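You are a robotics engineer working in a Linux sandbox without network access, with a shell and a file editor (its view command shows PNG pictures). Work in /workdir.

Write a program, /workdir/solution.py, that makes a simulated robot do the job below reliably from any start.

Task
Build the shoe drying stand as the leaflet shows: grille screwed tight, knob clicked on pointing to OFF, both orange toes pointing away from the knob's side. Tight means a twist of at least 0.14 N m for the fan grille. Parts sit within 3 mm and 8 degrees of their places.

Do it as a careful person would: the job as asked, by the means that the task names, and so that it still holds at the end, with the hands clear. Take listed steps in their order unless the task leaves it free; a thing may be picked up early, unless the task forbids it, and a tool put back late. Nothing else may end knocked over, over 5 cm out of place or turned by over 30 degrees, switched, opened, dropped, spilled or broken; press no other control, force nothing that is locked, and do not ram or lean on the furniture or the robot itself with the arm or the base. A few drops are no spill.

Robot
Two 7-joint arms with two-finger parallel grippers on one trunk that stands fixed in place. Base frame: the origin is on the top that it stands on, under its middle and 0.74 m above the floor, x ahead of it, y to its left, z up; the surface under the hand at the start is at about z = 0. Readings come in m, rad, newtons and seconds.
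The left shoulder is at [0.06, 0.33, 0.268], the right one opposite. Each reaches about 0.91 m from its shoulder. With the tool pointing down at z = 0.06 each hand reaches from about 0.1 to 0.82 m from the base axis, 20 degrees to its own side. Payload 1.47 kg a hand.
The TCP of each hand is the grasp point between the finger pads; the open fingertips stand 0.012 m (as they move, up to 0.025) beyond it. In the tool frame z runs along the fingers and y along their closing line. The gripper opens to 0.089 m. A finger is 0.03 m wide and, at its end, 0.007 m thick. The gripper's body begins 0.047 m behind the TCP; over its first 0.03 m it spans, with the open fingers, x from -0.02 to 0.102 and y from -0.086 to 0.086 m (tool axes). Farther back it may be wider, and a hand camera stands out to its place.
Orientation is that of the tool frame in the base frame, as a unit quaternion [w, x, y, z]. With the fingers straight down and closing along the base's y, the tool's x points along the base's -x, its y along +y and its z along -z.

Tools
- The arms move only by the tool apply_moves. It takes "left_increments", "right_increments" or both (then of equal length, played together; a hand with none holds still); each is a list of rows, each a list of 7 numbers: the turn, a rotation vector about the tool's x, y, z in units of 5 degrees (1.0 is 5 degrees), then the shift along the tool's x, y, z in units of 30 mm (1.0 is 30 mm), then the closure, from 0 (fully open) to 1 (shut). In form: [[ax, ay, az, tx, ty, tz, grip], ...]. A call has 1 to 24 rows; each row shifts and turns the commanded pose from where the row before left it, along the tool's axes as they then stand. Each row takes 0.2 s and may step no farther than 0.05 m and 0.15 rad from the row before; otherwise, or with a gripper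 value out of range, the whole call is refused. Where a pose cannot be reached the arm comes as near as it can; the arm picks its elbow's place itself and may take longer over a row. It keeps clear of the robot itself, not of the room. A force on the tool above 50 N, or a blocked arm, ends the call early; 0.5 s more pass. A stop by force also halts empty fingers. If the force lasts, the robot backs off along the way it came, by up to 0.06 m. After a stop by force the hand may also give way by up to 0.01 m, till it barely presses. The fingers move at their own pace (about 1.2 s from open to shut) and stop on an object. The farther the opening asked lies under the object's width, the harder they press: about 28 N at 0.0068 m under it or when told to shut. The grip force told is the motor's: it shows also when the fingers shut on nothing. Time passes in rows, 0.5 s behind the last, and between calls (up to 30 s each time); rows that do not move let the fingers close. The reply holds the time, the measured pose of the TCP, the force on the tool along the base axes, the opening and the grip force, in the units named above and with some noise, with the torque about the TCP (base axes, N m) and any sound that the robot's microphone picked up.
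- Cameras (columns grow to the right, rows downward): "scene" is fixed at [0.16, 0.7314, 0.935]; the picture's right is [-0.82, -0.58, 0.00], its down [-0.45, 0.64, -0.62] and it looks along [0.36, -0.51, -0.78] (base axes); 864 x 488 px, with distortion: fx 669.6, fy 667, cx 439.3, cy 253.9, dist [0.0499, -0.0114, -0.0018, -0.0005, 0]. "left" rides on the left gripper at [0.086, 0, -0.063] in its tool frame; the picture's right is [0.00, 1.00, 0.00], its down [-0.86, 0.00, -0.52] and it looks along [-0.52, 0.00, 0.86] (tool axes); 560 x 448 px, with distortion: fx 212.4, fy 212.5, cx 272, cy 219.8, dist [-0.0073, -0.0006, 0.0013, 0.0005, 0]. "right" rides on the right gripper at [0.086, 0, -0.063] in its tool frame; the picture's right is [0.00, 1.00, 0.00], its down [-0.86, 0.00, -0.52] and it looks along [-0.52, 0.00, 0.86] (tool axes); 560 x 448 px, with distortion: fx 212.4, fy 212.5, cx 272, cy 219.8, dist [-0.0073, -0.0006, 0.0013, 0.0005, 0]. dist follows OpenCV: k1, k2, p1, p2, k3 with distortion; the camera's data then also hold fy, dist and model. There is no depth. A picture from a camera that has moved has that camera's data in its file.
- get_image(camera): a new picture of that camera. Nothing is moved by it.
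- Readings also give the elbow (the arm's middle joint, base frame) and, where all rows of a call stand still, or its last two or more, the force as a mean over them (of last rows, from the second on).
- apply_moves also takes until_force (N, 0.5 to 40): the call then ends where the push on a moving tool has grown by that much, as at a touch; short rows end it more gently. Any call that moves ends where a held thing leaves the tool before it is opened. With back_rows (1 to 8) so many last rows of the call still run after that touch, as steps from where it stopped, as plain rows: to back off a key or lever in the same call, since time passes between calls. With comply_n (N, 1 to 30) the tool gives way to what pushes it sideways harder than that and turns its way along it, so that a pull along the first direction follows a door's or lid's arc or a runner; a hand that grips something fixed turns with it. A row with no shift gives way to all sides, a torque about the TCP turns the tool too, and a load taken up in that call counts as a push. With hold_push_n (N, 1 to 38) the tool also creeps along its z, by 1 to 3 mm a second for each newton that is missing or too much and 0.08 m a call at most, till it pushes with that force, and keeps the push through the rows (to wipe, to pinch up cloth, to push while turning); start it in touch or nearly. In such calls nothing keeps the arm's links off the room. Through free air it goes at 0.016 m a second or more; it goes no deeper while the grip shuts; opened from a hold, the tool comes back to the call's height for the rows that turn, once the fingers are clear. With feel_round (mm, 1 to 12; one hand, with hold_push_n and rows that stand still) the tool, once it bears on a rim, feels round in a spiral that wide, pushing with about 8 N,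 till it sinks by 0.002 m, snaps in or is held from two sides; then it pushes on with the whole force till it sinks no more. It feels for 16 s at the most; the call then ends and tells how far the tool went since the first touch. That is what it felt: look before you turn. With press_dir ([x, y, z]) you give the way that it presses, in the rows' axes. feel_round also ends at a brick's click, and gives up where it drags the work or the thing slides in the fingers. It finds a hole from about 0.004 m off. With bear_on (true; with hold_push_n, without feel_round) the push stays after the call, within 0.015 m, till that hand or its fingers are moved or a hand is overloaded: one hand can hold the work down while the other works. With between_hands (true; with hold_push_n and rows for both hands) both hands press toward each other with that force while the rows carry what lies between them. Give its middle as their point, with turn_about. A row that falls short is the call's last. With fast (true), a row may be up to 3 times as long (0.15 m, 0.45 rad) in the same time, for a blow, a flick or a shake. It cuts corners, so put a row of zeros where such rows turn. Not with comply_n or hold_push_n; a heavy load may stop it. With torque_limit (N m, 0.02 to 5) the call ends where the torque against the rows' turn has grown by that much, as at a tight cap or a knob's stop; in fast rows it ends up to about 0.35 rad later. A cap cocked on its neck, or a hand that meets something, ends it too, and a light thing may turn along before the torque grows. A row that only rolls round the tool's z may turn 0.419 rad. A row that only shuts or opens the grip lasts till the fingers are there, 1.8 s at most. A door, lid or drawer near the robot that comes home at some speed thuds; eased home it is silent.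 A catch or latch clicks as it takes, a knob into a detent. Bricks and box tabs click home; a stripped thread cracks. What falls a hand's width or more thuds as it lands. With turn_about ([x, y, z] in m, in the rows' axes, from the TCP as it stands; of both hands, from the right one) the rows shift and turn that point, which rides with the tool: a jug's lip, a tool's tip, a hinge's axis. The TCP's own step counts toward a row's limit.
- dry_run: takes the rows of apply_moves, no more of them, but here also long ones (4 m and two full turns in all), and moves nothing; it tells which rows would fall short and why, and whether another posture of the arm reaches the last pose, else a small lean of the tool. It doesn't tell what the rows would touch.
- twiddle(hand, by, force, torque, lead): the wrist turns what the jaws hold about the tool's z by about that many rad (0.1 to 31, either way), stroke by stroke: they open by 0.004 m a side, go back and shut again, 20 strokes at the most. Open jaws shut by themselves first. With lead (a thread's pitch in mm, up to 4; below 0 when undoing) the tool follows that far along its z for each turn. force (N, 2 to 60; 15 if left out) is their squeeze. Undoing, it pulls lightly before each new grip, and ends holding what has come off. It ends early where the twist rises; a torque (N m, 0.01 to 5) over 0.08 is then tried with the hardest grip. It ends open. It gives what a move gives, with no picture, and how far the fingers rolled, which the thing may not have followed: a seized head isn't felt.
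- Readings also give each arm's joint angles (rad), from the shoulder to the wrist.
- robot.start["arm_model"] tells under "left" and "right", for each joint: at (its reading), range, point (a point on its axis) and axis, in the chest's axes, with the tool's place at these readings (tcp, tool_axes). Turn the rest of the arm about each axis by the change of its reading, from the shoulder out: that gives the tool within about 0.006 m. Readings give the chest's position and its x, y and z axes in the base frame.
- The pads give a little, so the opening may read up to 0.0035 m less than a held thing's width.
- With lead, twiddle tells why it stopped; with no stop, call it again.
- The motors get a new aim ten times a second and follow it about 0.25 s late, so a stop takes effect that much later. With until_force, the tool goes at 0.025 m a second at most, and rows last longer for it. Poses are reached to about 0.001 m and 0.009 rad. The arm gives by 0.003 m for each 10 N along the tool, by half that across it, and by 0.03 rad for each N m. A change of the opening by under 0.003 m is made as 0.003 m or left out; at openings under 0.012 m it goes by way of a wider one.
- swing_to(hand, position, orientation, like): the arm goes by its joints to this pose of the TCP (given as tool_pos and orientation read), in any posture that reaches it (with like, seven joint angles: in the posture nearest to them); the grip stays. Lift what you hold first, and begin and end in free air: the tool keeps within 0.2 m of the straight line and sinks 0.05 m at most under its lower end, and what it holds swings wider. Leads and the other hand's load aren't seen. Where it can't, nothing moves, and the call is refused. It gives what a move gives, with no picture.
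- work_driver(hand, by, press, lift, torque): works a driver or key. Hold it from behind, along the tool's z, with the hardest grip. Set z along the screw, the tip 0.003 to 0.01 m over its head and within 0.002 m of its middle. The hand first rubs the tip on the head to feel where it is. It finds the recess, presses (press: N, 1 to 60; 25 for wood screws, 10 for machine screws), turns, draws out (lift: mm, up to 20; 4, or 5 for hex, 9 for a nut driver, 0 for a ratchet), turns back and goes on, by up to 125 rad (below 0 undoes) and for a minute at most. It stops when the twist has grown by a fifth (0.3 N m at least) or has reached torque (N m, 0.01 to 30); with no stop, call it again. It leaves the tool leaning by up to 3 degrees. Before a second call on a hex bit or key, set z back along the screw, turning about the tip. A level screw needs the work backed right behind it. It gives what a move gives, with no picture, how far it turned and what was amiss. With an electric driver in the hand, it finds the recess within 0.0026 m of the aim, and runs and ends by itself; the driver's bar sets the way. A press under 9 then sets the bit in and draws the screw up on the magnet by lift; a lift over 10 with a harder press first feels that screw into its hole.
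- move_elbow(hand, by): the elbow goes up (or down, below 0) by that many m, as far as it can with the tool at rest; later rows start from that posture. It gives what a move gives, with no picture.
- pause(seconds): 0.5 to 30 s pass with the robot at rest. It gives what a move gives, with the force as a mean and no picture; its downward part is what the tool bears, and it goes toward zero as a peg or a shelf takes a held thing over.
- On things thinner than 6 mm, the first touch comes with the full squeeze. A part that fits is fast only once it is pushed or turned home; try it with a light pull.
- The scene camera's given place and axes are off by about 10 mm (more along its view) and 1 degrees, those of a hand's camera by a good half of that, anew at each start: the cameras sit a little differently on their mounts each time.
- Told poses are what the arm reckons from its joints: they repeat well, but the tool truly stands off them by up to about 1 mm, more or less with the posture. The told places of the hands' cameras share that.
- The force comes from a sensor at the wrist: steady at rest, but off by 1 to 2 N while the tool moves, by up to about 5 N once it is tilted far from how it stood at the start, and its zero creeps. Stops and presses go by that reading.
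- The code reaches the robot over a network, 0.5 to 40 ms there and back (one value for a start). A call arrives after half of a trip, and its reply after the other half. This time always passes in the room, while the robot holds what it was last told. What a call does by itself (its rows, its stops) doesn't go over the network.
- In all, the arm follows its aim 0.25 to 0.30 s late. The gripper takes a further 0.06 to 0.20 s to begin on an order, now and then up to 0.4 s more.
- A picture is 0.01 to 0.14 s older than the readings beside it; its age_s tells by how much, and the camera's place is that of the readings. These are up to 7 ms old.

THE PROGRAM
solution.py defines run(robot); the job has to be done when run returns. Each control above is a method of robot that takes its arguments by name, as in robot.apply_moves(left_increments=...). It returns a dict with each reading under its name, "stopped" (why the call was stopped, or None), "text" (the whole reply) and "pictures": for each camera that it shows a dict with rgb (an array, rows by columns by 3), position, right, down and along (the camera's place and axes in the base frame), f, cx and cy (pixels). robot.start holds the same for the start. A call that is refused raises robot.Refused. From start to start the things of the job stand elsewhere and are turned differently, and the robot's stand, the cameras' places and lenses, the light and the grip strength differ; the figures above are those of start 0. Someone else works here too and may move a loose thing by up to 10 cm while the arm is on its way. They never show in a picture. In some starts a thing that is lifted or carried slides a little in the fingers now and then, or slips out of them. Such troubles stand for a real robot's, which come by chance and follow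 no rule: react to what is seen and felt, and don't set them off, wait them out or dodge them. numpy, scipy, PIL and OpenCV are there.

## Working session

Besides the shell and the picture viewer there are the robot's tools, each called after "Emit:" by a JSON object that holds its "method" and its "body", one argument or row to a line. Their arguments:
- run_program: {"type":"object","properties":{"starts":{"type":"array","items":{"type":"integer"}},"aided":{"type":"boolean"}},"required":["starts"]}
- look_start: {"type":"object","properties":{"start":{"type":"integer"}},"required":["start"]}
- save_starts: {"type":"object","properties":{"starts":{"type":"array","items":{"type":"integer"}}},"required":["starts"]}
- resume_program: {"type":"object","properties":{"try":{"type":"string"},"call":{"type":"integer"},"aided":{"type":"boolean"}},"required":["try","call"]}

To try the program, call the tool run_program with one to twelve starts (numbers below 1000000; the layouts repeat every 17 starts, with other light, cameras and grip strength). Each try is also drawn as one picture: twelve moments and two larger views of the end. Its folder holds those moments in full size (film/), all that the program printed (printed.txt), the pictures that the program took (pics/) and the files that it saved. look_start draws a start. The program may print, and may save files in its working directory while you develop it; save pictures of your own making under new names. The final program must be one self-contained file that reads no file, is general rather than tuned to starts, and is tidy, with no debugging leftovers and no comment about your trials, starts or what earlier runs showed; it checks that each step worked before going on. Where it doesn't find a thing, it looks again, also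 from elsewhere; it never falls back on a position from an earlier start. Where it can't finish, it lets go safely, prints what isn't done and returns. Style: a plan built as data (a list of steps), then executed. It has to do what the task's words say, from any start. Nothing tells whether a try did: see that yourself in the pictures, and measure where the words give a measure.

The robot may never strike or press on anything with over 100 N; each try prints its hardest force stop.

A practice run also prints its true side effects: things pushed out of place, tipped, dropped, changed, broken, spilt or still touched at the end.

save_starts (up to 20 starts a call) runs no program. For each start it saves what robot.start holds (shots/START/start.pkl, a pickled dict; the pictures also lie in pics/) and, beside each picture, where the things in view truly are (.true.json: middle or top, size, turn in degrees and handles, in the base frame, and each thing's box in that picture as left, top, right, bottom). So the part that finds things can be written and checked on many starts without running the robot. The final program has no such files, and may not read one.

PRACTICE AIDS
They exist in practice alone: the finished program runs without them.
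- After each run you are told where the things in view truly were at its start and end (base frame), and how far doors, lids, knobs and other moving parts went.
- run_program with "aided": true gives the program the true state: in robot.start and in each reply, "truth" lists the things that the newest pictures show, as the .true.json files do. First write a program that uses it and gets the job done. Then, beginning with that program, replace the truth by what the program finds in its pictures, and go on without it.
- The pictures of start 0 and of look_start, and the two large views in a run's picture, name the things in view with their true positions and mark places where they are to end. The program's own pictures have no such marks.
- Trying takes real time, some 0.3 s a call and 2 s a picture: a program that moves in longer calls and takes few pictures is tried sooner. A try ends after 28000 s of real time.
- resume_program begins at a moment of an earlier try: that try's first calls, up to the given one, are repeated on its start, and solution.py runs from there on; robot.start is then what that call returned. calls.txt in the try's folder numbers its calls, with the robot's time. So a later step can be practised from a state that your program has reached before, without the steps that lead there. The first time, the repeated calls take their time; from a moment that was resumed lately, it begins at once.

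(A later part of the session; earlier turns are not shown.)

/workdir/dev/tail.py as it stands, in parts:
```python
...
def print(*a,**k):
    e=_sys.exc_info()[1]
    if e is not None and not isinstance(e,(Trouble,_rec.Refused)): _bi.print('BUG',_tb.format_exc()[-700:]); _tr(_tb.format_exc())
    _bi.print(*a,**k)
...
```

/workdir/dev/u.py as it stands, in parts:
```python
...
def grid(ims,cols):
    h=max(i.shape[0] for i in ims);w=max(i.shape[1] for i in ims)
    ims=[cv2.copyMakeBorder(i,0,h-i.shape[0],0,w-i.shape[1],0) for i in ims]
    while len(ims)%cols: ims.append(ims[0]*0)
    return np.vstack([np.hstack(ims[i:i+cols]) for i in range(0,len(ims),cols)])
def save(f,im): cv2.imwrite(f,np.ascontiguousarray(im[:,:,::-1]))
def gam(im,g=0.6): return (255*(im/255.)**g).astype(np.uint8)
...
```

Emit:
{"method": "run_program", "body": {
  "starts": [58,59,60,61,62,63]
}}

```text
start 58: the program ran to its end; ended at 818 s after 518 calls; force stops 0; side effects: none; picture: runs/040_start58/film.png
truly, at the start (base frame, m): drying stand base middle [0.455, -0.272, 0.039], turned 118.0 degrees; long air duct middle [0.383, 0.067, 0.048], turned 146.0 degrees; long air duct middle [0.275, -0.424, 0.048], turned 133.0 degrees; long air duct middle [0.712, 0.194, 0.048], turned -57.0 degrees; long air duct middle [0.149, -0.22, 0.048], turned 171.0 degrees; short air duct middle [0.614, 0.122, 0.036], turned -82.0 degrees; shoe nozzle middle [0.587, -0.107, 0.029], turned -144.0 degrees; glove paddle middle [0.398, -0.005, 0.04], turned -117.0 degrees; short air duct middle [0.238, -0.305, 0.036], turned 139.0 degrees; shoe nozzle middle [0.198, -0.116, 0.029], turned -123.0 degrees; glove paddle middle [0.268, -0.064, 0.04], turned 28.0 degrees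; fan wheel middle [0.633, 0.041, 0.017], turned 13.0 degrees; odor filter middle [0.5, 0.052, 0.023], turned 42.0 degrees; fan grille middle [0.292, 0.101, 0.011], turned 132.0 degrees; timer knob middle [0.168, -0.389, 0.009], turned 2.0 degrees
truly, at the end (base frame, m): drying stand base middle [0.455, -0.272, 0.039], turned 118.0 degrees; long air duct middle [0.429, -0.138, 0.1], turned 118.0 degrees; long air duct middle [0.551, -0.368, 0.1], turned -152.0 degrees; long air duct middle [0.386, -0.239, 0.1], turned -62.0 degrees; long air duct middle [0.443, -0.348, 0.1], turned 118.0 degrees; short air duct middle [0.385, -0.239, 0.168], turned -152.0 degrees; shoe nozzle middle [0.43, -0.354, 0.216], turned 118.0 degrees; glove paddle middle [0.429, -0.138, 0.172], turned -62.0 degrees; short air duct middle [0.443, -0.348, 0.168], turned -62.0 degrees; shoe nozzle middle [0.373, -0.246, 0.216], turned 118.0 degrees; glove paddle middle [0.551, -0.367, 0.172], turned 118.0 degrees; fan wheel middle [0.483, -0.257, 0.069], turned 4.0 degrees; odor filter middle [0.521, -0.319, 0.075], turned 118.0 degrees; fan grille middle [0.483, -0.257, 0.082], turned 116.0 degrees; timer knob middle [0.462, -0.189, 0.061], turned 117.0 degrees
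The stand is built.

start 59: the program ran to its end; ended at 1130 s after 658 calls; force stops 0; side effects: none; picture: runs/040_start59/film.png
truly, at the start (base frame, m): drying stand base middle [0.647, 0.006, 0.039], turned -91.0 degrees; long air duct middle [0.422, 0.136, 0.048], turned -129.0 degrees; long air duct middle [0.719, -0.23, 0.048], turned -179.0 degrees; long air duct middle [0.828, -0.001, 0.048], turned 100.0 degrees; long air duct middle [0.659, -0.283, 0.048], turned 93.0 degrees; short air duct middle [0.703, 0.365, 0.036], turned -42.0 degrees; shoe nozzle middle [0.571, 0.237, 0.029], turned -37.0 degrees; glove paddle middle [0.762, 0.211, 0.04], turned 86.0 degrees; short air duct middle [0.524, -0.296, 0.036], turned 175.0 degrees; shoe nozzle middle [0.776, -0.366, 0.029], turned -132.0 degrees; glove paddle middle [0.497, -0.055, 0.04], turned -75.0 degrees; fan wheel middle [0.352, 0.121, 0.017], turned -24.0 degrees; odor filter middle [0.446, -0.139, 0.023], turned -131.0 degrees; fan grille middle [0.474, 0.05, 0.011], turned 61.0 degrees; timer knob middle [0.613, -0.223, 0.009], turned 142.0 degrees
truly, at the end (base frame, m): drying stand base middle [0.589, 0.008, 0.039], turned -89.0 degrees; long air duct middle [0.546, 0.137, 0.1], turned -89.0 degrees; long air duct middle [0.636, -0.054, 0.1], turned -179.0 degrees; long air duct middle [0.551, -0.123, 0.1], turned 91.0 degrees; long air duct middle [0.633, 0.071, 0.1], turned -179.0 degrees; short air duct middle [0.634, 0.071, 0.168], turned 1.0 degrees; shoe nozzle middle [0.648, 0.07, 0.216], turned -89.0 degrees; glove paddle middle [0.551, -0.123, 0.172], turned -89.0 degrees; short air duct middle [0.636, -0.054, 0.168], turned -179.0 degrees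; shoe nozzle middle [0.65, -0.054, 0.216], turned -89.0 degrees; glove paddle middle [0.546, 0.138, 0.172], turned -89.0 degrees; fan wheel middle [0.556, 0.007, 0.069], turned -156.0 degrees; odor filter middle [0.551, 0.078, 0.075], turned -89.0 degrees; fan grille middle [0.557, 0.007, 0.082], turned 20.0 degrees; timer knob middle [0.545, -0.063, 0.061], turned -88.0 degrees
Trouble at 'put the long ducts on the base': the right arm stopped in row 3 (right hand): the held thing left the tool
The stand is built.

start 60: the program ran to its end; ended at 741 s after 470 calls; force stops 0; side effects: none; picture: runs/040_start60/film.png
truly, at the start (base frame, m): drying stand base middle [0.541, -0.04, 0.039], turned -88.0 degrees; long air duct middle [0.386, -0.067, 0.048], turned 64.0 degrees; long air duct middle [0.681, -0.157, 0.048], turned 25.0 degrees; long air duct middle [0.524, 0.359, 0.048], turned -80.0 degrees; long air duct middle [0.516, -0.452, 0.048], turned 28.0 degrees; short air duct middle [0.348, 0.142, 0.036], turned -9.0 degrees; shoe nozzle middle [0.649, 0.181, 0.029], turned -84.0 degrees; glove paddle middle [0.544, 0.199, 0.04], turned -125.0 degrees; short air duct middle [0.465, -0.3, 0.036], turned 12.0 degrees; shoe nozzle middle [0.694, -0.316, 0.029], turned -69.0 degrees; glove paddle middle [0.433, -0.437, 0.04], turned -31.0 degrees; fan wheel middle [0.4, 0.067, 0.017], turned 13.0 degrees; odor filter middle [0.429, -0.221, 0.023], turned 6.0 degrees; fan grille middle [0.709, -0.024, 0.011], turned 65.0 degrees; timer knob middle [0.346, -0.147, 0.009], turned -126.0 degrees
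truly, at the end (base frame, m): drying stand base middle [0.54, -0.041, 0.039], turned -88.0 degrees; long air duct middle [0.505, -0.172, 0.1], turned 2.0 degrees; long air duct middle [0.584, 0.023, 0.1], turned 2.0 degrees; long air duct middle [0.495, 0.088, 0.1], turned -88.0 degrees; long air duct middle [0.588, -0.101, 0.1], turned 2.0 degrees; short air duct middle [0.583, 0.023, 0.168], turned 92.0 degrees; shoe nozzle middle [0.597, 0.024, 0.216], turned -88.0 degrees; glove paddle middle [0.505, -0.172, 0.172], turned 92.0 degrees; short air duct middle [0.589, -0.102, 0.168], turned 2.0 degrees; shoe nozzle middle [0.603, -0.101, 0.216], turned -88.0 degrees; glove paddle middle [0.495, 0.087, 0.172], turned 92.0 degrees; odor filter middle [0.502, 0.03, 0.075], turned -88.0 degrees; fan grille middle [0.508, -0.042, 0.082], turned 77.0 degrees; timer knob middle [0.498, -0.112, 0.061], turned -86.0 degrees
The stand is built.

start 61: the program ran to its end; ended at 1013 s after 588 calls; force stops 0; side effects: none; picture: runs/040_start61/film.png
truly, at the start (base frame, m): drying stand base middle [0.636, 0.043, 0.039], turned -94.0 degrees; long air duct middle [0.552, 0.365, 0.048], turned 17.0 degrees; long air duct middle [0.661, -0.391, 0.048], turned -151.0 degrees; long air duct middle [0.511, 0.451, 0.048], turned 17.0 degrees; long air duct middle [0.481, -0.048, 0.048], turned -156.0 degrees; short air duct middle [0.436, 0.312, 0.036], turned -69.0 degrees; shoe nozzle middle [0.707, 0.392, 0.029], turned 123.0 degrees; glove paddle middle [0.574, 0.25, 0.04], turned -158.0 degrees; short air duct middle [0.546, -0.195, 0.036], turned 100.0 degrees; shoe nozzle middle [0.465, -0.307, 0.029], turned 127.0 degrees; glove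 paddle middle [0.413, -0.174, 0.04], turned 30.0 degrees; fan wheel middle [0.388, 0.122, 0.017], turned -151.0 degrees; odor filter middle [0.78, -0.082, 0.023], turned 110.0 degrees; fan grille middle [0.399, -0.021, 0.011], turned 142.0 degrees; timer knob middle [0.695, -0.266, 0.009], turned 35.0 degrees
truly, at the end (base frame, m): drying stand base middle [0.585, 0.037, 0.039], turned -92.0 degrees; long air duct middle [0.634, 0.097, 0.1], turned -2.0 degrees; long air duct middle [0.629, -0.027, 0.1], turned 178.0 degrees; long air duct middle [0.55, 0.168, 0.1], turned -2.0 degrees; long air duct middle [0.54, -0.091, 0.1], turned 178.0 degrees; short air duct middle [0.634, 0.097, 0.168], turned -92.0 degrees; shoe nozzle middle [0.649, 0.097, 0.216], turned -92.0 degrees; glove paddle middle [0.54, -0.091, 0.172], turned -92.0 degrees; short air duct middle [0.629, -0.027, 0.168], turned 178.0 degrees; shoe nozzle middle [0.643, -0.027, 0.216], turned -92.0 degrees; glove paddle middle [0.549, 0.168, 0.172], turned 88.0 degrees; fan wheel middle [0.553, 0.039, 0.069], turned -143.0 degrees; odor filter middle [0.552, 0.11, 0.075], turned 88.0 degrees; fan grille middle [0.553, 0.038, 0.082], turned 63.0 degrees; timer knob middle [0.537, -0.031, 0.061], turned -93.0 degrees
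The stand is built.

start 62: the program ran to its end; ended at 933 s after 591 calls; force stops 0; side effects: none; picture: runs/040_start62/film.png
truly, at the start (base frame, m): drying stand base middle [0.752, -0.074, 0.039], turned -2.0 degrees; long air duct middle [0.533, 0.141, 0.048], turned -39.0 degrees; long air duct middle [0.788, -0.252, 0.048], turned 156.0 degrees; long air duct middle [0.458, 0.142, 0.048], turned -54.0 degrees; long air duct middle [0.315, -0.299, 0.048], turned -63.0 degrees; short air duct middle [0.344, 0.168, 0.036], turned 113.0 degrees; shoe nozzle middle [0.583, 0.067, 0.029], turned 65.0 degrees; glove paddle middle [0.499, 0.314, 0.04], turned 83.0 degrees; short air duct middle [0.718, -0.232, 0.036], turned 26.0 degrees; shoe nozzle middle [0.348, -0.028, 0.029], turned 35.0 degrees; glove paddle middle [0.624, -0.352, 0.04], turned 35.0 degrees; fan wheel middle [0.59, 0.258, 0.017], turned -67.0 degrees; odor filter middle [0.313, -0.157, 0.023], turned -173.0 degrees; fan grille middle [0.45, -0.047, 0.011], turned -23.0 degrees; timer knob middle [0.618, -0.233, 0.009], turned 124.0 degrees
truly, at the end (base frame, m): drying stand base middle [0.559, -0.117, 0.039], turned -7.0 degrees; long air duct middle [0.502, -0.064, 0.1], turned -7.0 degrees; long air duct middle [0.626, -0.079, 0.1], turned 173.0 degrees; long air duct middle [0.424, -0.141, 0.1], turned -97.0 degrees; long air duct middle [0.683, -0.172, 0.1], turned -97.0 degrees; short air duct middle [0.625, -0.079, 0.168], turned 83.0 degrees; glove paddle middle [0.682, -0.172, 0.172], turned -7.0 degrees; short air duct middle [0.502, -0.065, 0.168], turned -7.0 degrees; shoe nozzle middle [0.626, -0.065, 0.216], turned -7.0 degrees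; glove paddle middle [0.424, -0.141, 0.172], turned -7.0 degrees; fan wheel middle [0.555, -0.149, 0.069], turned -118.0 degrees; odor filter middle [0.483, -0.144, 0.075], turned 173.0 degrees; fan grille middle [0.555, -0.149, 0.082], turned -72.0 degrees; timer knob middle [0.623, -0.17, 0.061], turned -8.0 degrees
The stand is built.

start 63: the program ran to its end; ended at 1027 s after 653 calls; force stops 0; side effects: none; picture: runs/040_start63/film.png
truly, at the start (base frame, m): drying stand base middle [0.722, -0.148, 0.039], turned 179.0 degrees; long air duct middle [0.541, 0.109, 0.048], turned 99.0 degrees; long air duct middle [0.361, -0.062, 0.048], turned 72.0 degrees; long air duct middle [0.638, 0.206, 0.048], turned 24.0 degrees; long air duct middle [0.78, -0.309, 0.048], turned -94.0 degrees; short air duct middle [0.283, 0.082, 0.036], turned -40.0 degrees; shoe nozzle middle [0.753, 0.378, 0.029], turned -162.0 degrees; glove paddle middle [0.633, 0.3, 0.04], turned 95.0 degrees; short air duct middle [0.489, -0.188, 0.036], turned -55.0 degrees; shoe nozzle middle [0.459, -0.338, 0.029], turned -122.0 degrees; glove paddle middle [0.271, -0.184, 0.04], turned -96.0 degrees; fan wheel middle [0.479, 0.101, 0.017], turned 81.0 degrees; odor filter middle [0.396, -0.207, 0.023], turned 78.0 degrees; fan grille middle [0.549, 0.01, 0.011], turned 102.0 degrees; timer knob middle [0.46, -0.069, 0.009], turned 110.0 degrees
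truly, at the end (base frame, m): drying stand base middle [0.564, -0.195, 0.039], turned -178.0 degrees; long air duct middle [0.627, -0.24, 0.1], turned 92.0 degrees; long air duct middle [0.503, -0.243, 0.1], turned 2.0 degrees; long air duct middle [0.692, -0.152, 0.1], turned -89.0 degrees; long air duct middle [0.432, -0.159, 0.1], turned -89.0 degrees; short air duct middle [0.626, -0.24, 0.168], turned -88.0 degrees; shoe nozzle middle [0.503, -0.258, 0.216], turned -179.0 degrees; glove paddle middle [0.692, -0.152, 0.172], turned -179.0 degrees; short air duct middle [0.503, -0.244, 0.168], turned -88.0 degrees; shoe nozzle middle [0.626, -0.255, 0.216], turned -179.0 degrees; glove paddle middle [0.432, -0.16, 0.172], turned -179.0 degrees; fan wheel middle [0.563, -0.163, 0.069], turned -6.0 degrees; odor filter middle [0.634, -0.157, 0.075], turned -178.0 degrees; fan grille middle [0.563, -0.163, 0.082], turned 18.0 degrees; timer knob middle [0.492, -0.152, 0.061], turned -176.0 degrees
Trouble at 'have the base within reach': the base is not where it was
The stand is built.
```

View /workdir/runs/039_start53/film.png

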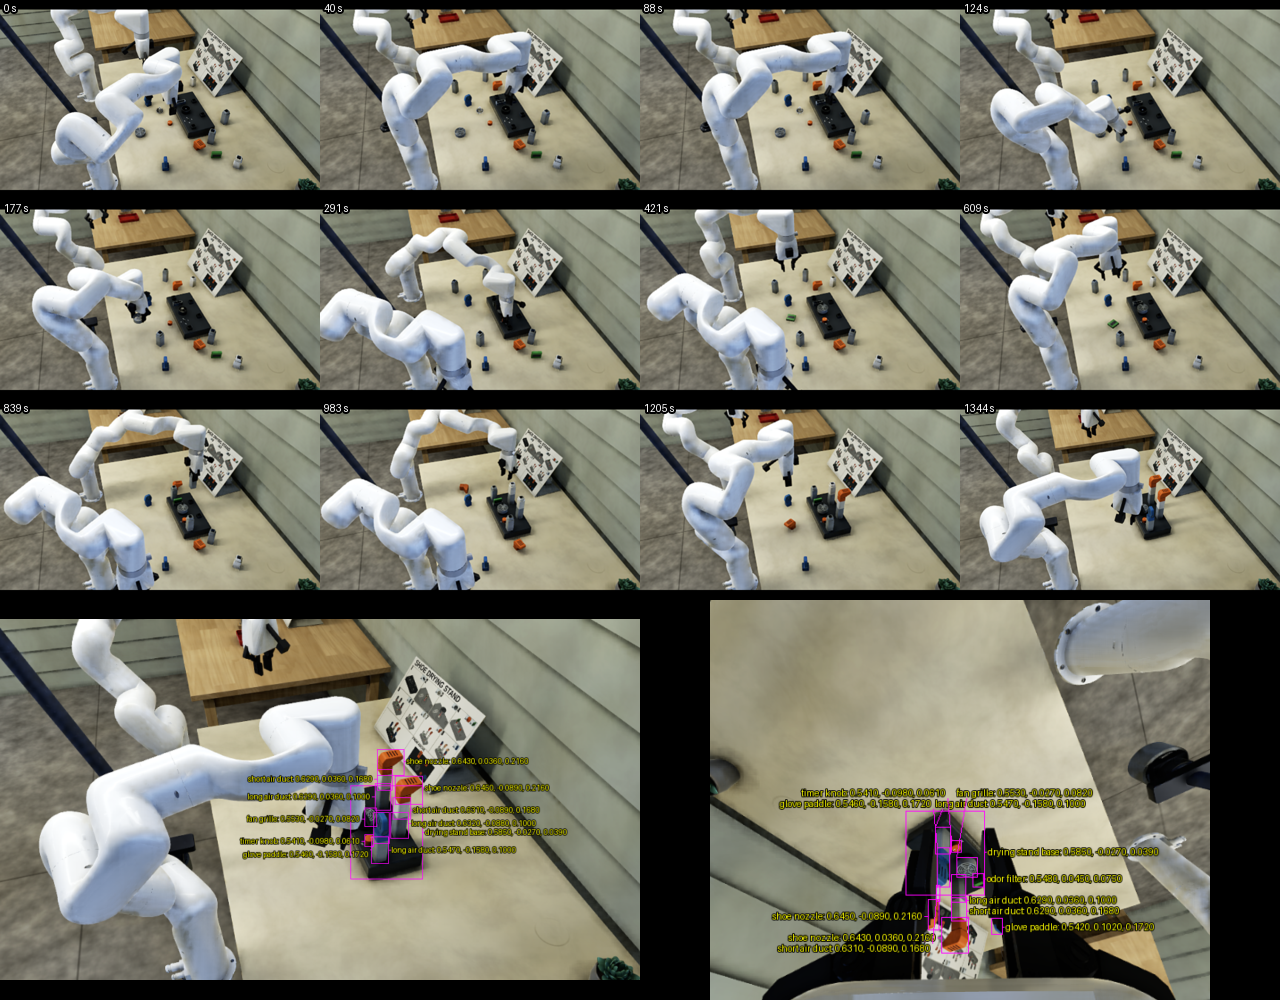

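```bash
cd /workdir/dev && python - <<'E'
import u,cv2,glob
def pics(r): return sorted([f for f in glob.glob(f'/workdir/runs/{r}/pics/*.png') if 'scene' not in f],key=lambda f:int(f.split('/')[-1].split('_')[0]))
a=pics('040_start62');b=pics('040_start60');print([f.split('/')[-1] for f in a[-6:]],[f.split('/')[-1] for f in b[16:26]])
fs=a[-4:-1]+[b[19],b[22],b[-3]]
u.save('/tmp/a.png',u.grid([u.gam(cv2.imread(f)[:,:,::-1],.75) for f in fs],3))
E
```

```text
['619_right.png', '627_right.png', '630_right.png', '632_right.png', '634_right.png', '636_right.png'] ['062_right.png', '066_right.png', '072_right.png', '078_right.png', '086_right.png', '089_right.png', '095_right.png', '108_right.png', '116_right.png', '119_right.png']
```

View /tmp/a.png

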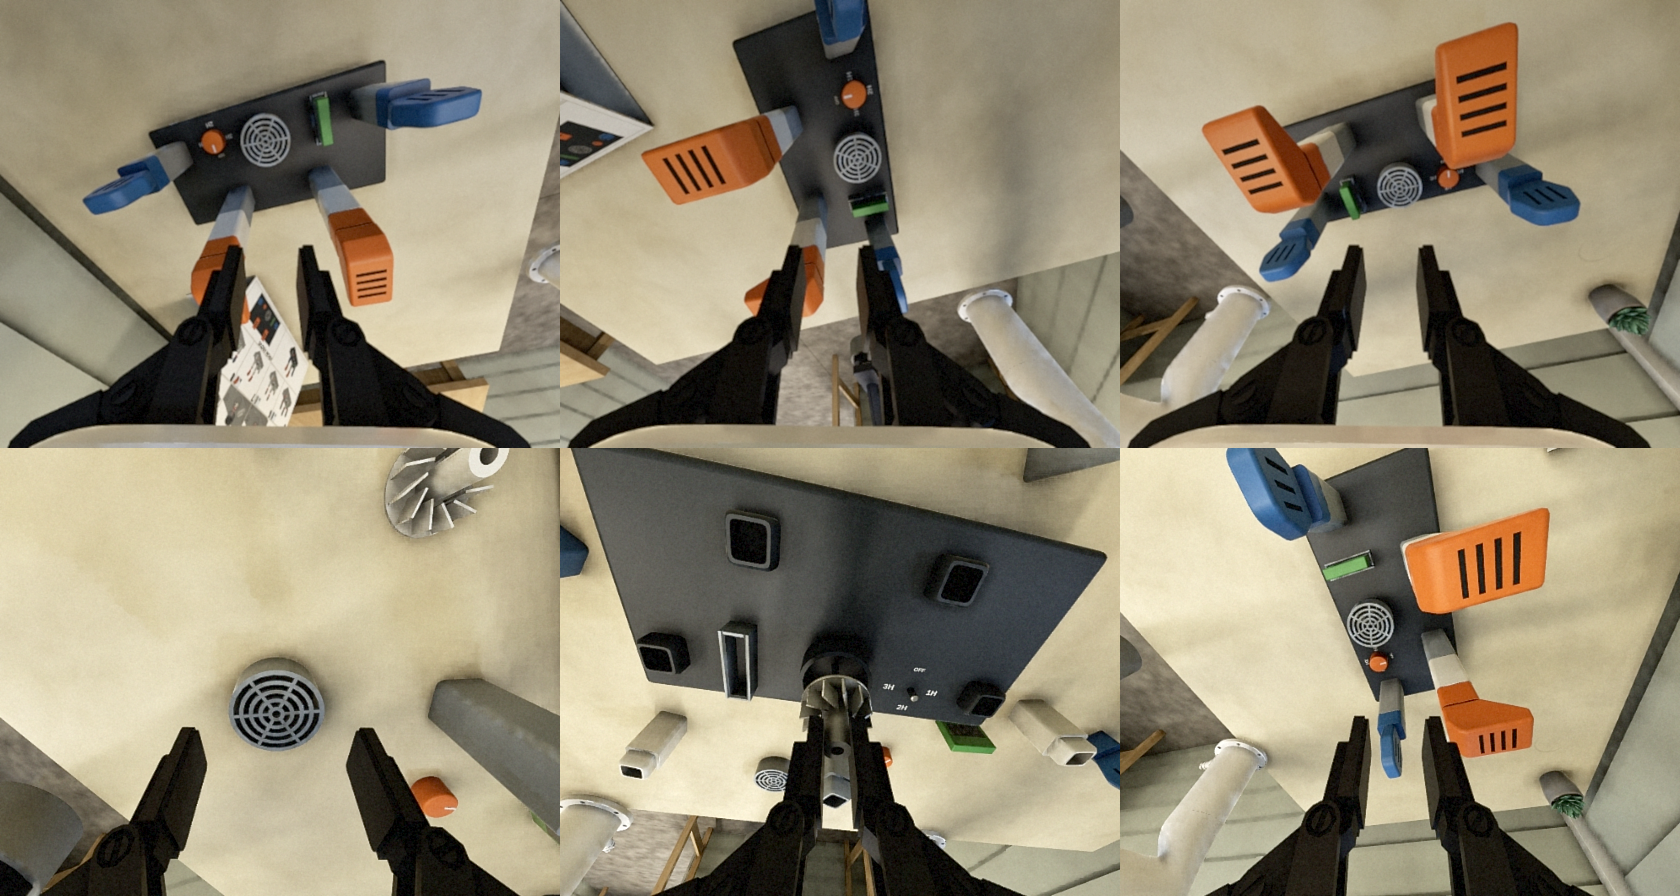

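```bash
cd /workdir/dev && python - <<'E'
import u,cv2,glob,numpy as np
def pics(r): return sorted([f for f in glob.glob(f'/workdir/runs/{r}/pics/*.png') if 'scene' not in f],key=lambda f:int(f.split('/')[-1].split('_')[0]))
out=[]
for r in('039_start53','032_start110','030_start124'):
    c=[]
    for f in pics(r):
        im=cv2.imread(f)[:,:,::-1];x=im.astype(float)+4
        m=((x[...,1]>1.25*x[...,0])&(x[...,1]>1.3*x[...,2])&(x[...,1]>40)).astype(np.uint8)
        n,l,s,ce=cv2.connectedComponentsWithStats(cv2.morphologyEx(m,cv2.MORPH_CLOSE,np.ones((15,15))))
        if n>1:
            i=1+s[1:,4].argmax()
            if max(s[i,2:4])<135: c.append((min(s[i,2:4]),f,s[i,:2]+s[i,2:4]//2,im))
    for a,f,ce,im in sorted(c,key=lambda e:-e[0])[:4]:
        x,y=np.clip(ce-70,0,[420,308]);out.append(cv2.resize(u.gam(im[y:y+140,x:x+140],.7),None,fx=2.8,fy=2.8,interpolation=cv2.INTER_CUBIC));print(f[-30:])
out[-1]=cv2.resize(u.gam(cv2.imread('/workdir/runs/040_start60/pics/095_right.png')[150:330,190:370,::-1],.7),(392,392))
u.save('/tmp/a.png',u.grid(out,4))
E
```

```text
/039_start53/pics/326_left.png
/039_start53/pics/357_left.png
/039_start53/pics/319_left.png
039_start53/pics/235_right.png
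32_start110/pics/367_right.png
032_start110/pics/699_left.png
32_start110/pics/360_right.png
032_start110/pics/246_left.png
30_start124/pics/355_right.png
30_start124/pics/258_right.png
030_start124/pics/166_left.png
030_start124/pics/398_left.png
```

View /tmp/a.png

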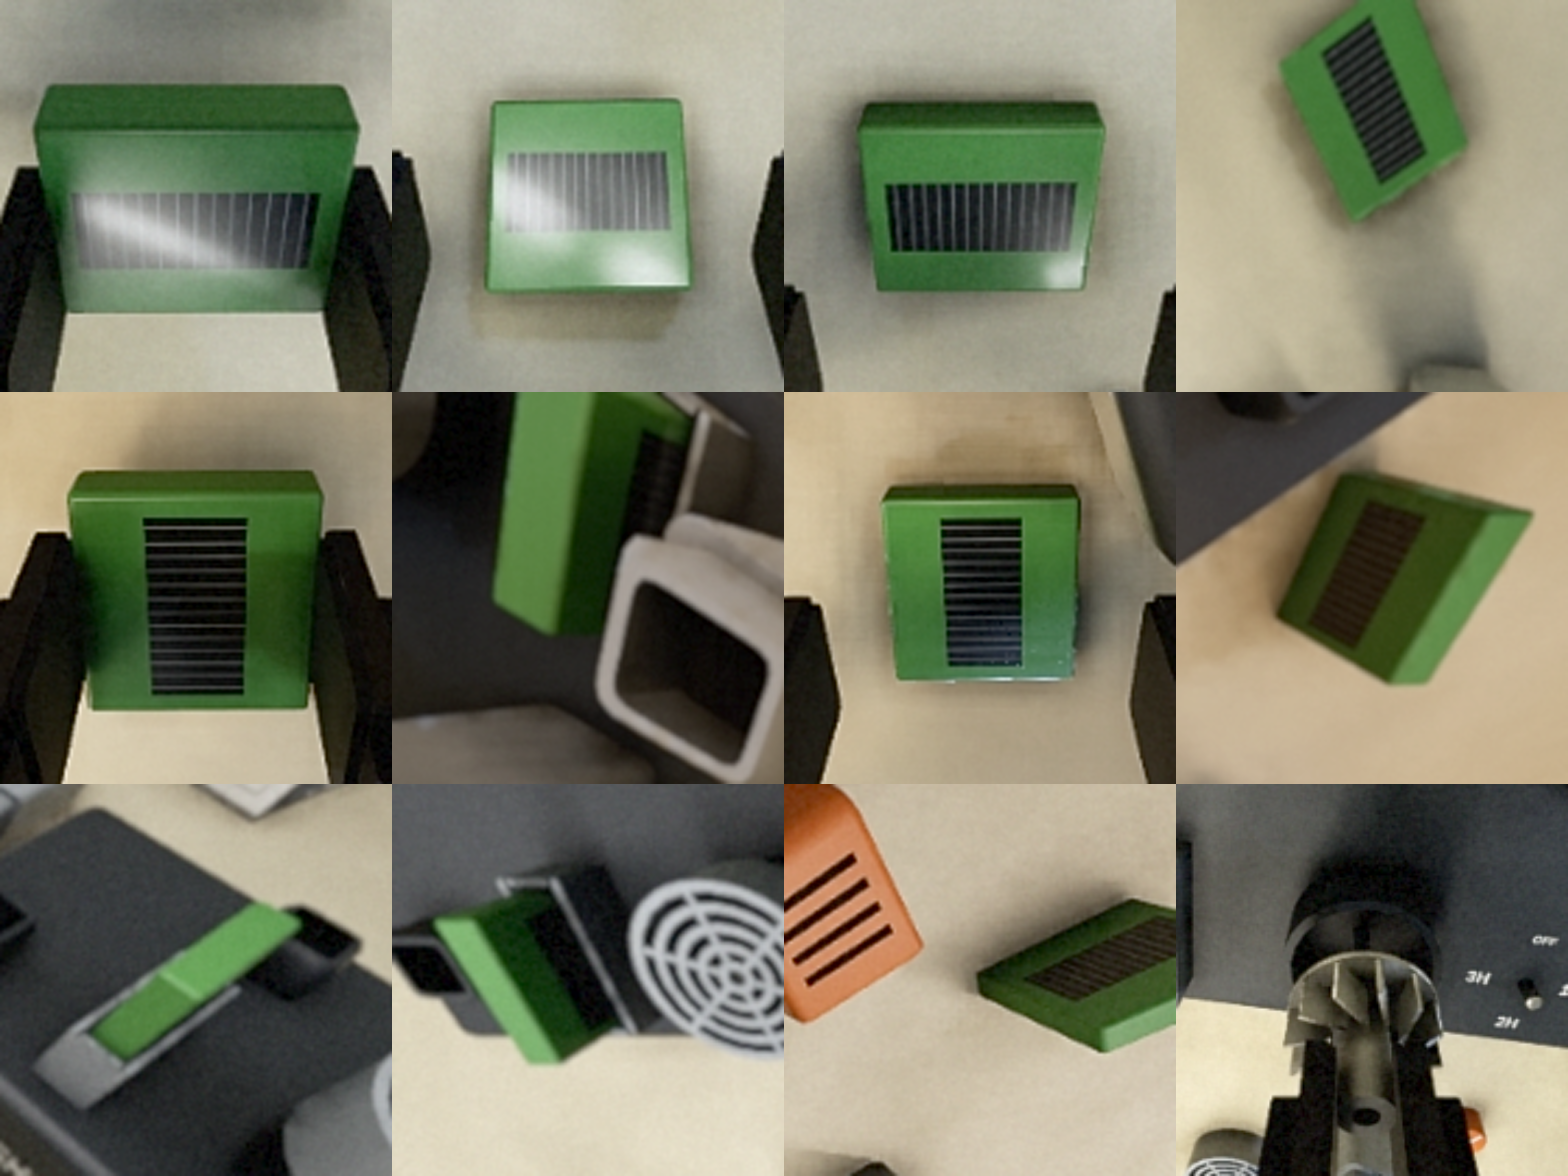

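```bash
cd /workdir && cmp solution.py dev/final_039.py && sed -n 1,28p solution.py && grep -nE "open\(|pickle|truth|imwrite|imread|time\.|print\(" solution.py; grep -nE "#" solution.py | grep -v "# -----" | sed 's/.*#/#/' | cut -c1-110
```

```text
"""Builds the shoe drying stand.

The hand cameras find the base and the parts by fitting their shapes to the pictures. PLAN, at the end of this file,
lists the leaflet's steps. Each step checks its own result by sight, feel or sound; after any trouble the program
looks again and goes through the plan anew, skipping what is done.
"""
import collections
import contextlib
import functools
import itertools
from dataclasses import dataclass, field, replace

import cv2
import numpy as np
from scipy import ndimage
from scipy.spatial import ConvexHull
from scipy.spatial.transform import Rotation

MM = 0.001
HANDS = ("left", "right")


# ---------------------------------------------------------------- geometry

def frame(rotation=np.eye(3), place=(0, 0, 0)):
    pose = np.eye(4)
    pose[:3, :3], pose[:3, 3] = rotation, place
    return pose
2272:            print(f"Trouble at '{step.aim}': {trouble}")
2277:                print("Not done:", "; ".join(step.aim for step in PLAN[number:]))
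2280:    print("The stand is built.")
# the turn after which it is the same again; 0 if it is round
# (closing axes, point between the pads, width); the first is the one for mounting
# turns into the other poses in which it can lie, the easiest to right first
# (point, colour) where it shows another colour
# its shape with the marks that show only while it lies on its side
# its shape with the marks that show only from close by
# how far above its place the part meets the seat
# how far above its place it stands till it is screwed or clicked home
# how far a pose may be off: shifts (m) and turns (rad)
# it is the same either way up
# the gap left before the last, guarded way down
# nothing is carried across the table lower than this
# how far above the table a thing may be let go
# degrees, of the tool from straight down
# the cost of keeping only so many margins
# of the thing between the pads
# of the fingers on their way down
# the tool's pose
# the thing's pose in the tool's frame once the fingers have shut
# from there to where the camera sees the thing
# by which the thing is turned in the seat
# metres of sideways travel for each polar unit
# to be righted later, a thing had best lie in line with the arm
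# by how much a thing seen from aside may seem to have moved
# for the left arm
# how a thing is held just now
# a place that has to be looked at before the work goes on
# things that one picture missed, but that were then found unmoved
# mm, across the tool
# N m, with a margin over what the task asks
# held by its corners, it has not turned
# the pads leave it no play across them
# a picture from above tells heights only roughly
# the arm's give makes a few newtons more of this
# The steps
# a failed check, a refused call or a fit that broke down
```

Emit:
{"method": "run_program", "body": {
  "starts": [64,65,66,67,68]
}}

```text
start 64: the program ran to its end; ended at 1086 s after 652 calls; force stops 0; side effects: none; picture: runs/041_start64/film.png
truly, at the start (base frame, m): drying stand base middle [0.683, -0.03, 0.039], turned -92.0 degrees; long air duct middle [0.853, 0.047, 0.048], turned -122.0 degrees; long air duct middle [0.847, -0.116, 0.048], turned -86.0 degrees; long air duct middle [0.584, 0.355, 0.048], turned 66.0 degrees; long air duct middle [0.844, -0.195, 0.048], turned 136.0 degrees; short air duct middle [0.523, 0.075, 0.036], turned 23.0 degrees; shoe nozzle middle [0.735, 0.375, 0.029], turned -170.0 degrees; glove paddle middle [0.717, 0.229, 0.04], turned -79.0 degrees; short air duct middle [0.918, -0.173, 0.036], turned -106.0 degrees; shoe nozzle middle [0.703, -0.36, 0.029], turned 170.0 degrees; glove paddle middle [0.623, -0.488, 0.04], turned -117.0 degrees; fan wheel middle [0.637, 0.275, 0.017], turned -61.0 degrees; odor filter middle [0.702, -0.262, 0.023], turned 106.0 degrees; fan grille middle [0.542, -0.008, 0.011], turned 160.0 degrees; timer knob middle [0.571, -0.253, 0.009], turned -57.0 degrees
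truly, at the end (base frame, m): drying stand base middle [0.598, -0.002, 0.039], turned -96.0 degrees; long air duct middle [0.572, 0.131, 0.1], turned -96.0 degrees; long air duct middle [0.638, -0.069, 0.1], turned -96.0 degrees; long air duct middle [0.651, 0.055, 0.1], turned 84.0 degrees; long air duct middle [0.545, -0.127, 0.1], turned 84.0 degrees; short air duct middle [0.638, -0.069, 0.168], turned -6.0 degrees; shoe nozzle middle [0.665, 0.054, 0.216], turned -96.0 degrees; glove paddle middle [0.572, 0.131, 0.172], turned -95.0 degrees; short air duct middle [0.651, 0.055, 0.168], turned -6.0 degrees; shoe nozzle middle [0.653, -0.071, 0.216], turned -96.0 degrees; glove paddle middle [0.544, -0.128, 0.172], turned -96.0 degrees; fan wheel middle [0.566, 0.001, 0.069], turned -18.0 degrees; odor filter middle [0.571, 0.073, 0.075], turned 84.0 degrees; fan grille middle [0.567, 0.001, 0.082], turned 118.0 degrees; timer knob middle [0.546, -0.067, 0.061], turned -95.0 degrees
Trouble at 'set the knob on its shaft': the knob is not where it was
The stand is built.

start 65: the program ran to its end; ended at 1068 s after 635 calls; force stops 0; side effects: none; picture: runs/041_start65/film.png
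truly, at the start (base frame, m): drying stand base middle [0.693, -0.014, 0.039], turned -89.0 degrees; long air duct middle [0.664, 0.238, 0.048], turned 53.0 degrees; long air duct middle [0.57, -0.436, 0.048], turned 42.0 degrees; long air duct middle [0.716, 0.327, 0.048], turned 65.0 degrees; long air duct middle [0.695, -0.226, 0.048], turned 139.0 degrees; short air duct middle [0.558, 0.354, 0.036], turned -49.0 degrees; shoe nozzle middle [0.552, -0.154, 0.029], turned -165.0 degrees; glove paddle middle [0.518, 0.18, 0.04], turned 152.0 degrees; short air duct middle [0.496, -0.348, 0.036], turned 59.0 degrees; shoe nozzle middle [0.835, -0.051, 0.029], turned -29.0 degrees; glove paddle middle [0.479, -0.222, 0.04], turned 69.0 degrees; fan wheel middle [0.543, 0.285, 0.017], turned 87.0 degrees; odor filter middle [0.578, 0.19, 0.023], turned -17.0 degrees; fan grille middle [0.476, 0.073, 0.011], turned -20.0 degrees; timer knob middle [0.568, 0.041, 0.009], turned 121.0 degrees
truly, at the end (base frame, m): drying stand base middle [0.577, -0.024, 0.039], turned -94.0 degrees; long air duct middle [0.546, 0.109, 0.1], turned 86.0 degrees; long air duct middle [0.528, -0.151, 0.1], turned 86.0 degrees; long air duct middle [0.627, 0.035, 0.1], turned -4.0 degrees; long air duct middle [0.619, -0.089, 0.1], turned 86.0 degrees; short air duct middle [0.627, 0.035, 0.168], turned -94.0 degrees; shoe nozzle middle [0.642, 0.035, 0.216], turned -94.0 degrees; glove paddle middle [0.546, 0.109, 0.172], turned 86.0 degrees; short air duct middle [0.618, -0.089, 0.168], turned 86.0 degrees; shoe nozzle middle [0.632, -0.091, 0.216], turned -95.0 degrees; glove paddle middle [0.528, -0.151, 0.172], turned -94.0 degrees; fan wheel middle [0.545, -0.021, 0.069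], turned 120.0 degrees; odor filter middle [0.546, 0.051, 0.075], turned -94.0 degrees; fan grille middle [0.545, -0.021, 0.082], turned -69.0 degrees; timer knob middle [0.528, -0.09, 0.061], turned -93.0 degrees
Trouble at 'lay out the parts that are hard to get at': the nozzle is not where it was
The stand is built.

start 66: the program ran to its end; ended at 873 s after 552 calls; force stops 0; side effects: none; picture: runs/041_start66/film.png
truly, at the start (base frame, m): drying stand base middle [0.631, -0.01, 0.039], turned -9.0 degrees; long air duct middle [0.555, 0.38, 0.048], turned -7.0 degrees; long air duct middle [0.295, -0.01, 0.048], turned -55.0 degrees; long air duct middle [0.44, 0.375, 0.048], turned -81.0 degrees; long air duct middle [0.569, -0.162, 0.048], turned 133.0 degrees; short air duct middle [0.414, 0.095, 0.036], turned -172.0 degrees; shoe nozzle middle [0.379, 0.289, 0.029], turned -147.0 degrees; glove paddle middle [0.231, 0.062, 0.04], turned -85.0 degrees; short air duct middle [0.777, -0.161, 0.036], turned 143.0 degrees; shoe nozzle middle [0.341, -0.34, 0.029], turned 85.0 degrees; glove paddle middle [0.337, -0.105, 0.04], turned -173.0 degrees; fan wheel middle [0.396, 0.191, 0.017], turned 1.0 degrees; odor filter middle [0.682, -0.184, 0.023], turned 55.0 degrees; fan grille middle [0.523, 0.191, 0.011], turned -68.0 degrees; timer knob middle [0.418, -0.037, 0.009], turned 130.0 degrees
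truly, at the end (base frame, m): drying stand base middle [0.536, -0.016, 0.039], turned -20.0 degrees; long air duct middle [0.4, -0.009, 0.1], turned -20.0 degrees; long air duct middle [0.493, 0.048, 0.1], turned -20.0 degrees; long air duct middle [0.609, 0.007, 0.1], turned -110.0 degrees; long air duct middle [0.644, -0.098, 0.1], turned 70.0 degrees; short air duct middle [0.493, 0.049, 0.168], turned -110.0 degrees; shoe nozzle middle [0.498, 0.063, 0.216], turned -20.0 degrees; glove paddle middle [0.399, -0.008, 0.172], turned -20.0 degrees; short air duct middle [0.609, 0.006, 0.168], turned 160.0 degrees; shoe nozzle middle [0.614, 0.019, 0.216], turned -20.0 degrees; glove paddle middle [0.643, -0.098, 0.172], turned 160.0 degrees; fan wheel middle [0.524, -0.046, 0.069], turned -29.0 degrees; odor filter middle [0.455, -0.026, 0.076], turned 160.0 degrees; fan grille middle [0.525, -0.046, 0.082], turned -82.0 degrees; timer knob middle [0.586, -0.082, 0.061], turned -18.0 degrees
The stand is built.

start 67: the program ran to its end; ended at 3010 s after 1499 calls; force stops 0; side effects: none; picture: runs/041_start67/film.png
truly, at the start (base frame, m): drying stand base middle [0.695, 0.06, 0.039], turned -90.0 degrees; long air duct middle [0.549, 0.146, 0.048], turned -49.0 degrees; long air duct middle [0.555, -0.22, 0.048], turned 64.0 degrees; long air duct middle [0.67, 0.303, 0.048], turned 46.0 degrees; long air duct middle [0.893, -0.075, 0.048], turned -24.0 degrees; short air duct middle [0.602, 0.441, 0.036], turned 3.0 degrees; shoe nozzle middle [0.672, 0.451, 0.029], turned 29.0 degrees; glove paddle middle [0.769, 0.348, 0.04], turned 0.0 degrees; short air duct middle [0.746, -0.229, 0.036], turned 42.0 degrees; shoe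 nozzle middle [0.614, -0.331, 0.029], turned 135.0 degrees; glove paddle middle [0.872, -0.185, 0.04], turned 104.0 degrees; fan wheel middle [0.406, 0.14, 0.017], turned -95.0 degrees; odor filter middle [0.789, 0.273, 0.023], turned -122.0 degrees; fan grille middle [0.556, -0.142, 0.011], turned 70.0 degrees; timer knob middle [0.572, 0.046, 0.009], turned 58.0 degrees
truly, at the end (base frame, m): drying stand base middle [0.534, -0.011, 0.039], turned -54.0 degrees; long air duct middle [0.662, -0.202, 0.017], turned 56.0 degrees; long air duct middle [0.535, 0.067, 0.1], turned -144.0 degrees; long air duct middle [0.425, 0.071, 0.1], turned 126.0 degrees; long air duct middle [0.607, -0.034, 0.1], turned 36.0 degrees; short air duct middle [0.535, 0.067, 0.168], turned 36.0 degrees; shoe nozzle middle [0.547, 0.075, 0.216], turned -54.0 degrees; glove paddle middle [0.578, -0.139, 0.092], turned -54.0 degrees; short air duct middle [0.607, -0.034, 0.168], turned 36.0 degrees; shoe nozzle middle [0.619, -0.026, 0.216], turned -54.0 degrees; glove paddle middle [0.425, 0.071, 0.172], turned 126.0 degrees; fan wheel middle [0.508, -0.029, 0.069], turned -108.0 degrees; odor filter middle [0.462, 0.026, 0.075], turned -54.0 degrees; fan grille middle [0.508, -0.03, 0.082], turned 109.0 degrees; timer knob middle [0.539, -0.094, 0.061], turned -53.0 degrees
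Trouble at 'have the base within reach': the base is not where it was
Trouble at 'lay out the parts that are hard to get at': the right arm stopped in row 3 (right hand): the held thing left the tool
Trouble at 'put the short ducts on the rear long ducts': the left arm stopped in row 6 (left hand): the held thing left the tool
Trouble at 'put the short ducts on the rear long ducts': the right arm stopped in row 3 (right hand): the held thing left the tool
Trouble at 'put the short ducts on the rear long ducts': the left arm fell short
Trouble at 'put the nozzles on the short ducts, toes away from the knob's side': the nozzle does not go in
Trouble at 'put the nozzles on the short ducts, toes away from the knob's side': the nozzle does not go in
Trouble at 'check the stand': a part is no longer in its seat
Trouble at 'find the base and all parts': the base is not to be seen
Trouble at 'put the paddles on the front long ducts': there is no way to take the paddle
Trouble at 'put the paddles on the front long ducts': there is no way to take the paddle
Trouble at 'put the paddles on the front long ducts': there is no way to take the paddle
Trouble at 'put the paddles on the front long ducts': there is no way to take the paddle
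Trouble at 'put the paddles on the front long ducts': there is no way to take the paddle
Trouble at 'put the paddles on the front long ducts': there is no way to take the paddle
Trouble at 'put the paddles on the front long ducts': there is no way to take the paddle
Trouble at 'put the paddles on the front long ducts': the paddle does not sit rightly
Not done: put the paddles on the front long ducts; check the stand; take the hands away

start 68: the program ran to its end; ended at 758 s after 458 calls; force stops 0; side effects: none; picture: runs/041_start68/film.png
truly, at the start (base frame, m): drying stand base middle [0.504, 0.044, 0.039], turned -97.0 degrees; long air duct middle [0.301, 0.311, 0.048], turned 38.0 degrees; long air duct middle [0.218, -0.067, 0.048], turned 143.0 degrees; long air duct middle [0.503, 0.373, 0.048], turned -61.0 degrees; long air duct middle [0.246, -0.208, 0.048], turned 141.0 degrees; short air duct middle [0.447, 0.265, 0.036], turned 178.0 degrees; shoe nozzle middle [0.363, 0.02, 0.029], turned 158.0 degrees; glove paddle middle [0.584, 0.39, 0.04], turned -71.0 degrees; short air duct middle [0.448, -0.169, 0.036], turned -86.0 degrees; shoe nozzle middle [0.466, -0.321, 0.029], turned 21.0 degrees; glove paddle middle [0.334, -0.183, 0.04], turned -9.0 degrees; fan wheel middle [0.412, 0.41, 0.017], turned 48.0 degrees; odor filter middle [0.347, -0.09, 0.023], turned 68.0 degrees; fan grille middle [0.166, 0.112, 0.011], turned 49.0 degrees; timer knob middle [0.312, 0.119, 0.009], turned 160.0 degrees; leaflet middle [0.745, 0.439, 0.133], turned -88.0 degrees
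truly, at the end (base frame, m): drying stand base middle [0.504, 0.044, 0.039], turned -97.0 degrees; long air duct middle [0.557, 0.1, 0.1], turned -7.0 degrees; long air duct middle [0.448, -0.08, 0.1], turned 83.0 degrees; long air duct middle [0.479, 0.178, 0.1], turned -97.0 degrees; long air duct middle [0.542, -0.023, 0.1], turned 83.0 degrees; short air duct middle [0.541, -0.023, 0.168], turned 83.0 degrees; shoe nozzle middle [0.57, 0.098, 0.216], turned -97.0 degrees; glove paddle middle [0.479, 0.178, 0.172], turned -97.0 degrees; short air duct middle [0.556, 0.1, 0.168], turned -7.0 degrees; shoe nozzle middle [0.555, -0.024, 0.216], turned -97.0 degrees; glove paddle middle [0.447, -0.08, 0.172], turned 83.0 degrees; fan wheel middle [0.472, 0.048, 0.069], turned 7.0 degrees; odor filter middle [0.476, 0.119, 0.075], turned 83.0 degrees; fan grille middle [0.472, 0.048, 0.082], turned 100.0 degrees; timer knob middle [0.45, -0.02, 0.061], turned -95.0 degrees
The stand is built.
```

View /workdir/runs/041_start67/film.png

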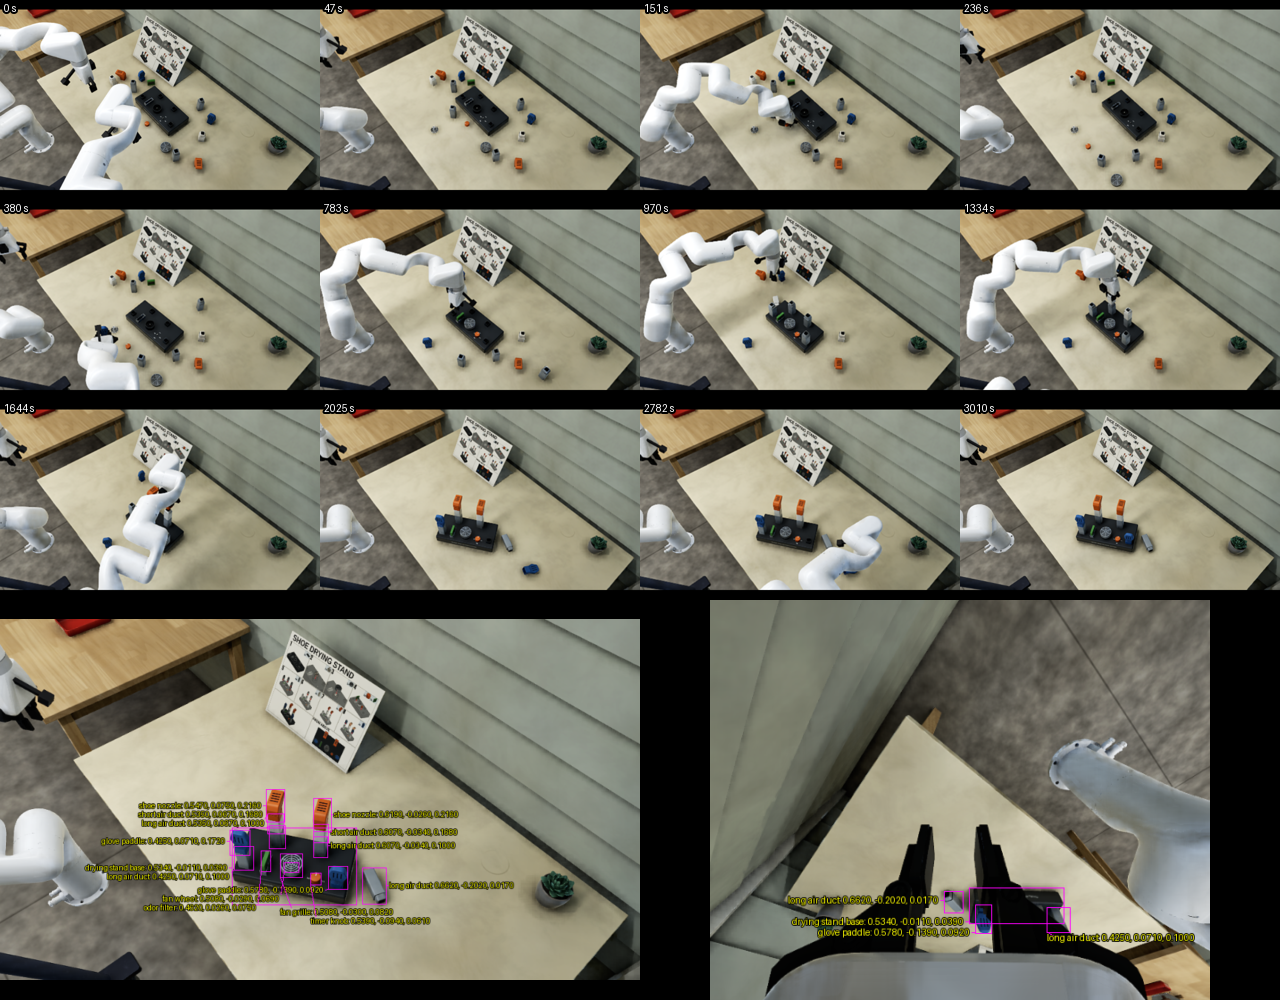

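```bash
cd /workdir/dev && cat > strip.py <<'E'
import u,cv2,glob,sys,numpy as np
r=sys.argv[1];ids=eval('np.r_['+sys.argv[2]+']');cols=int(sys.argv[3])
fs=sorted([f for f in glob.glob(f'/workdir/runs/{r}/pics/*.png') if 'scene' not in f and '/000_' not in f],key=lambda f:int(f.split('/')[-1].split('_')[0]))
C=[l.split() for l in open(f'/workdir/runs/{r}/calls.txt') if 'get_image' in l];print(len(fs),len(C))
out=[]
for i in ids:
    if i>len(fs): break
    w=1680//cols;im=cv2.resize(u.gam(cv2.imread(fs[i-1])[:400,:,::-1],.75),(w,w*400//560),interpolation=cv2.INTER_AREA)
    cv2.putText(im,f'p{i} #{C[i-1][0]} {float(C[i-1][1]):.0f}s {fs[i-1].split("_")[-1][0]}',(3,14),0,.45,(255,0,0),1);out.append(im)
u.save('/tmp/a.png',u.grid(out,cols))
E
python strip.py 041_start67 "20:330:9" 7
```

```text
315 315
```

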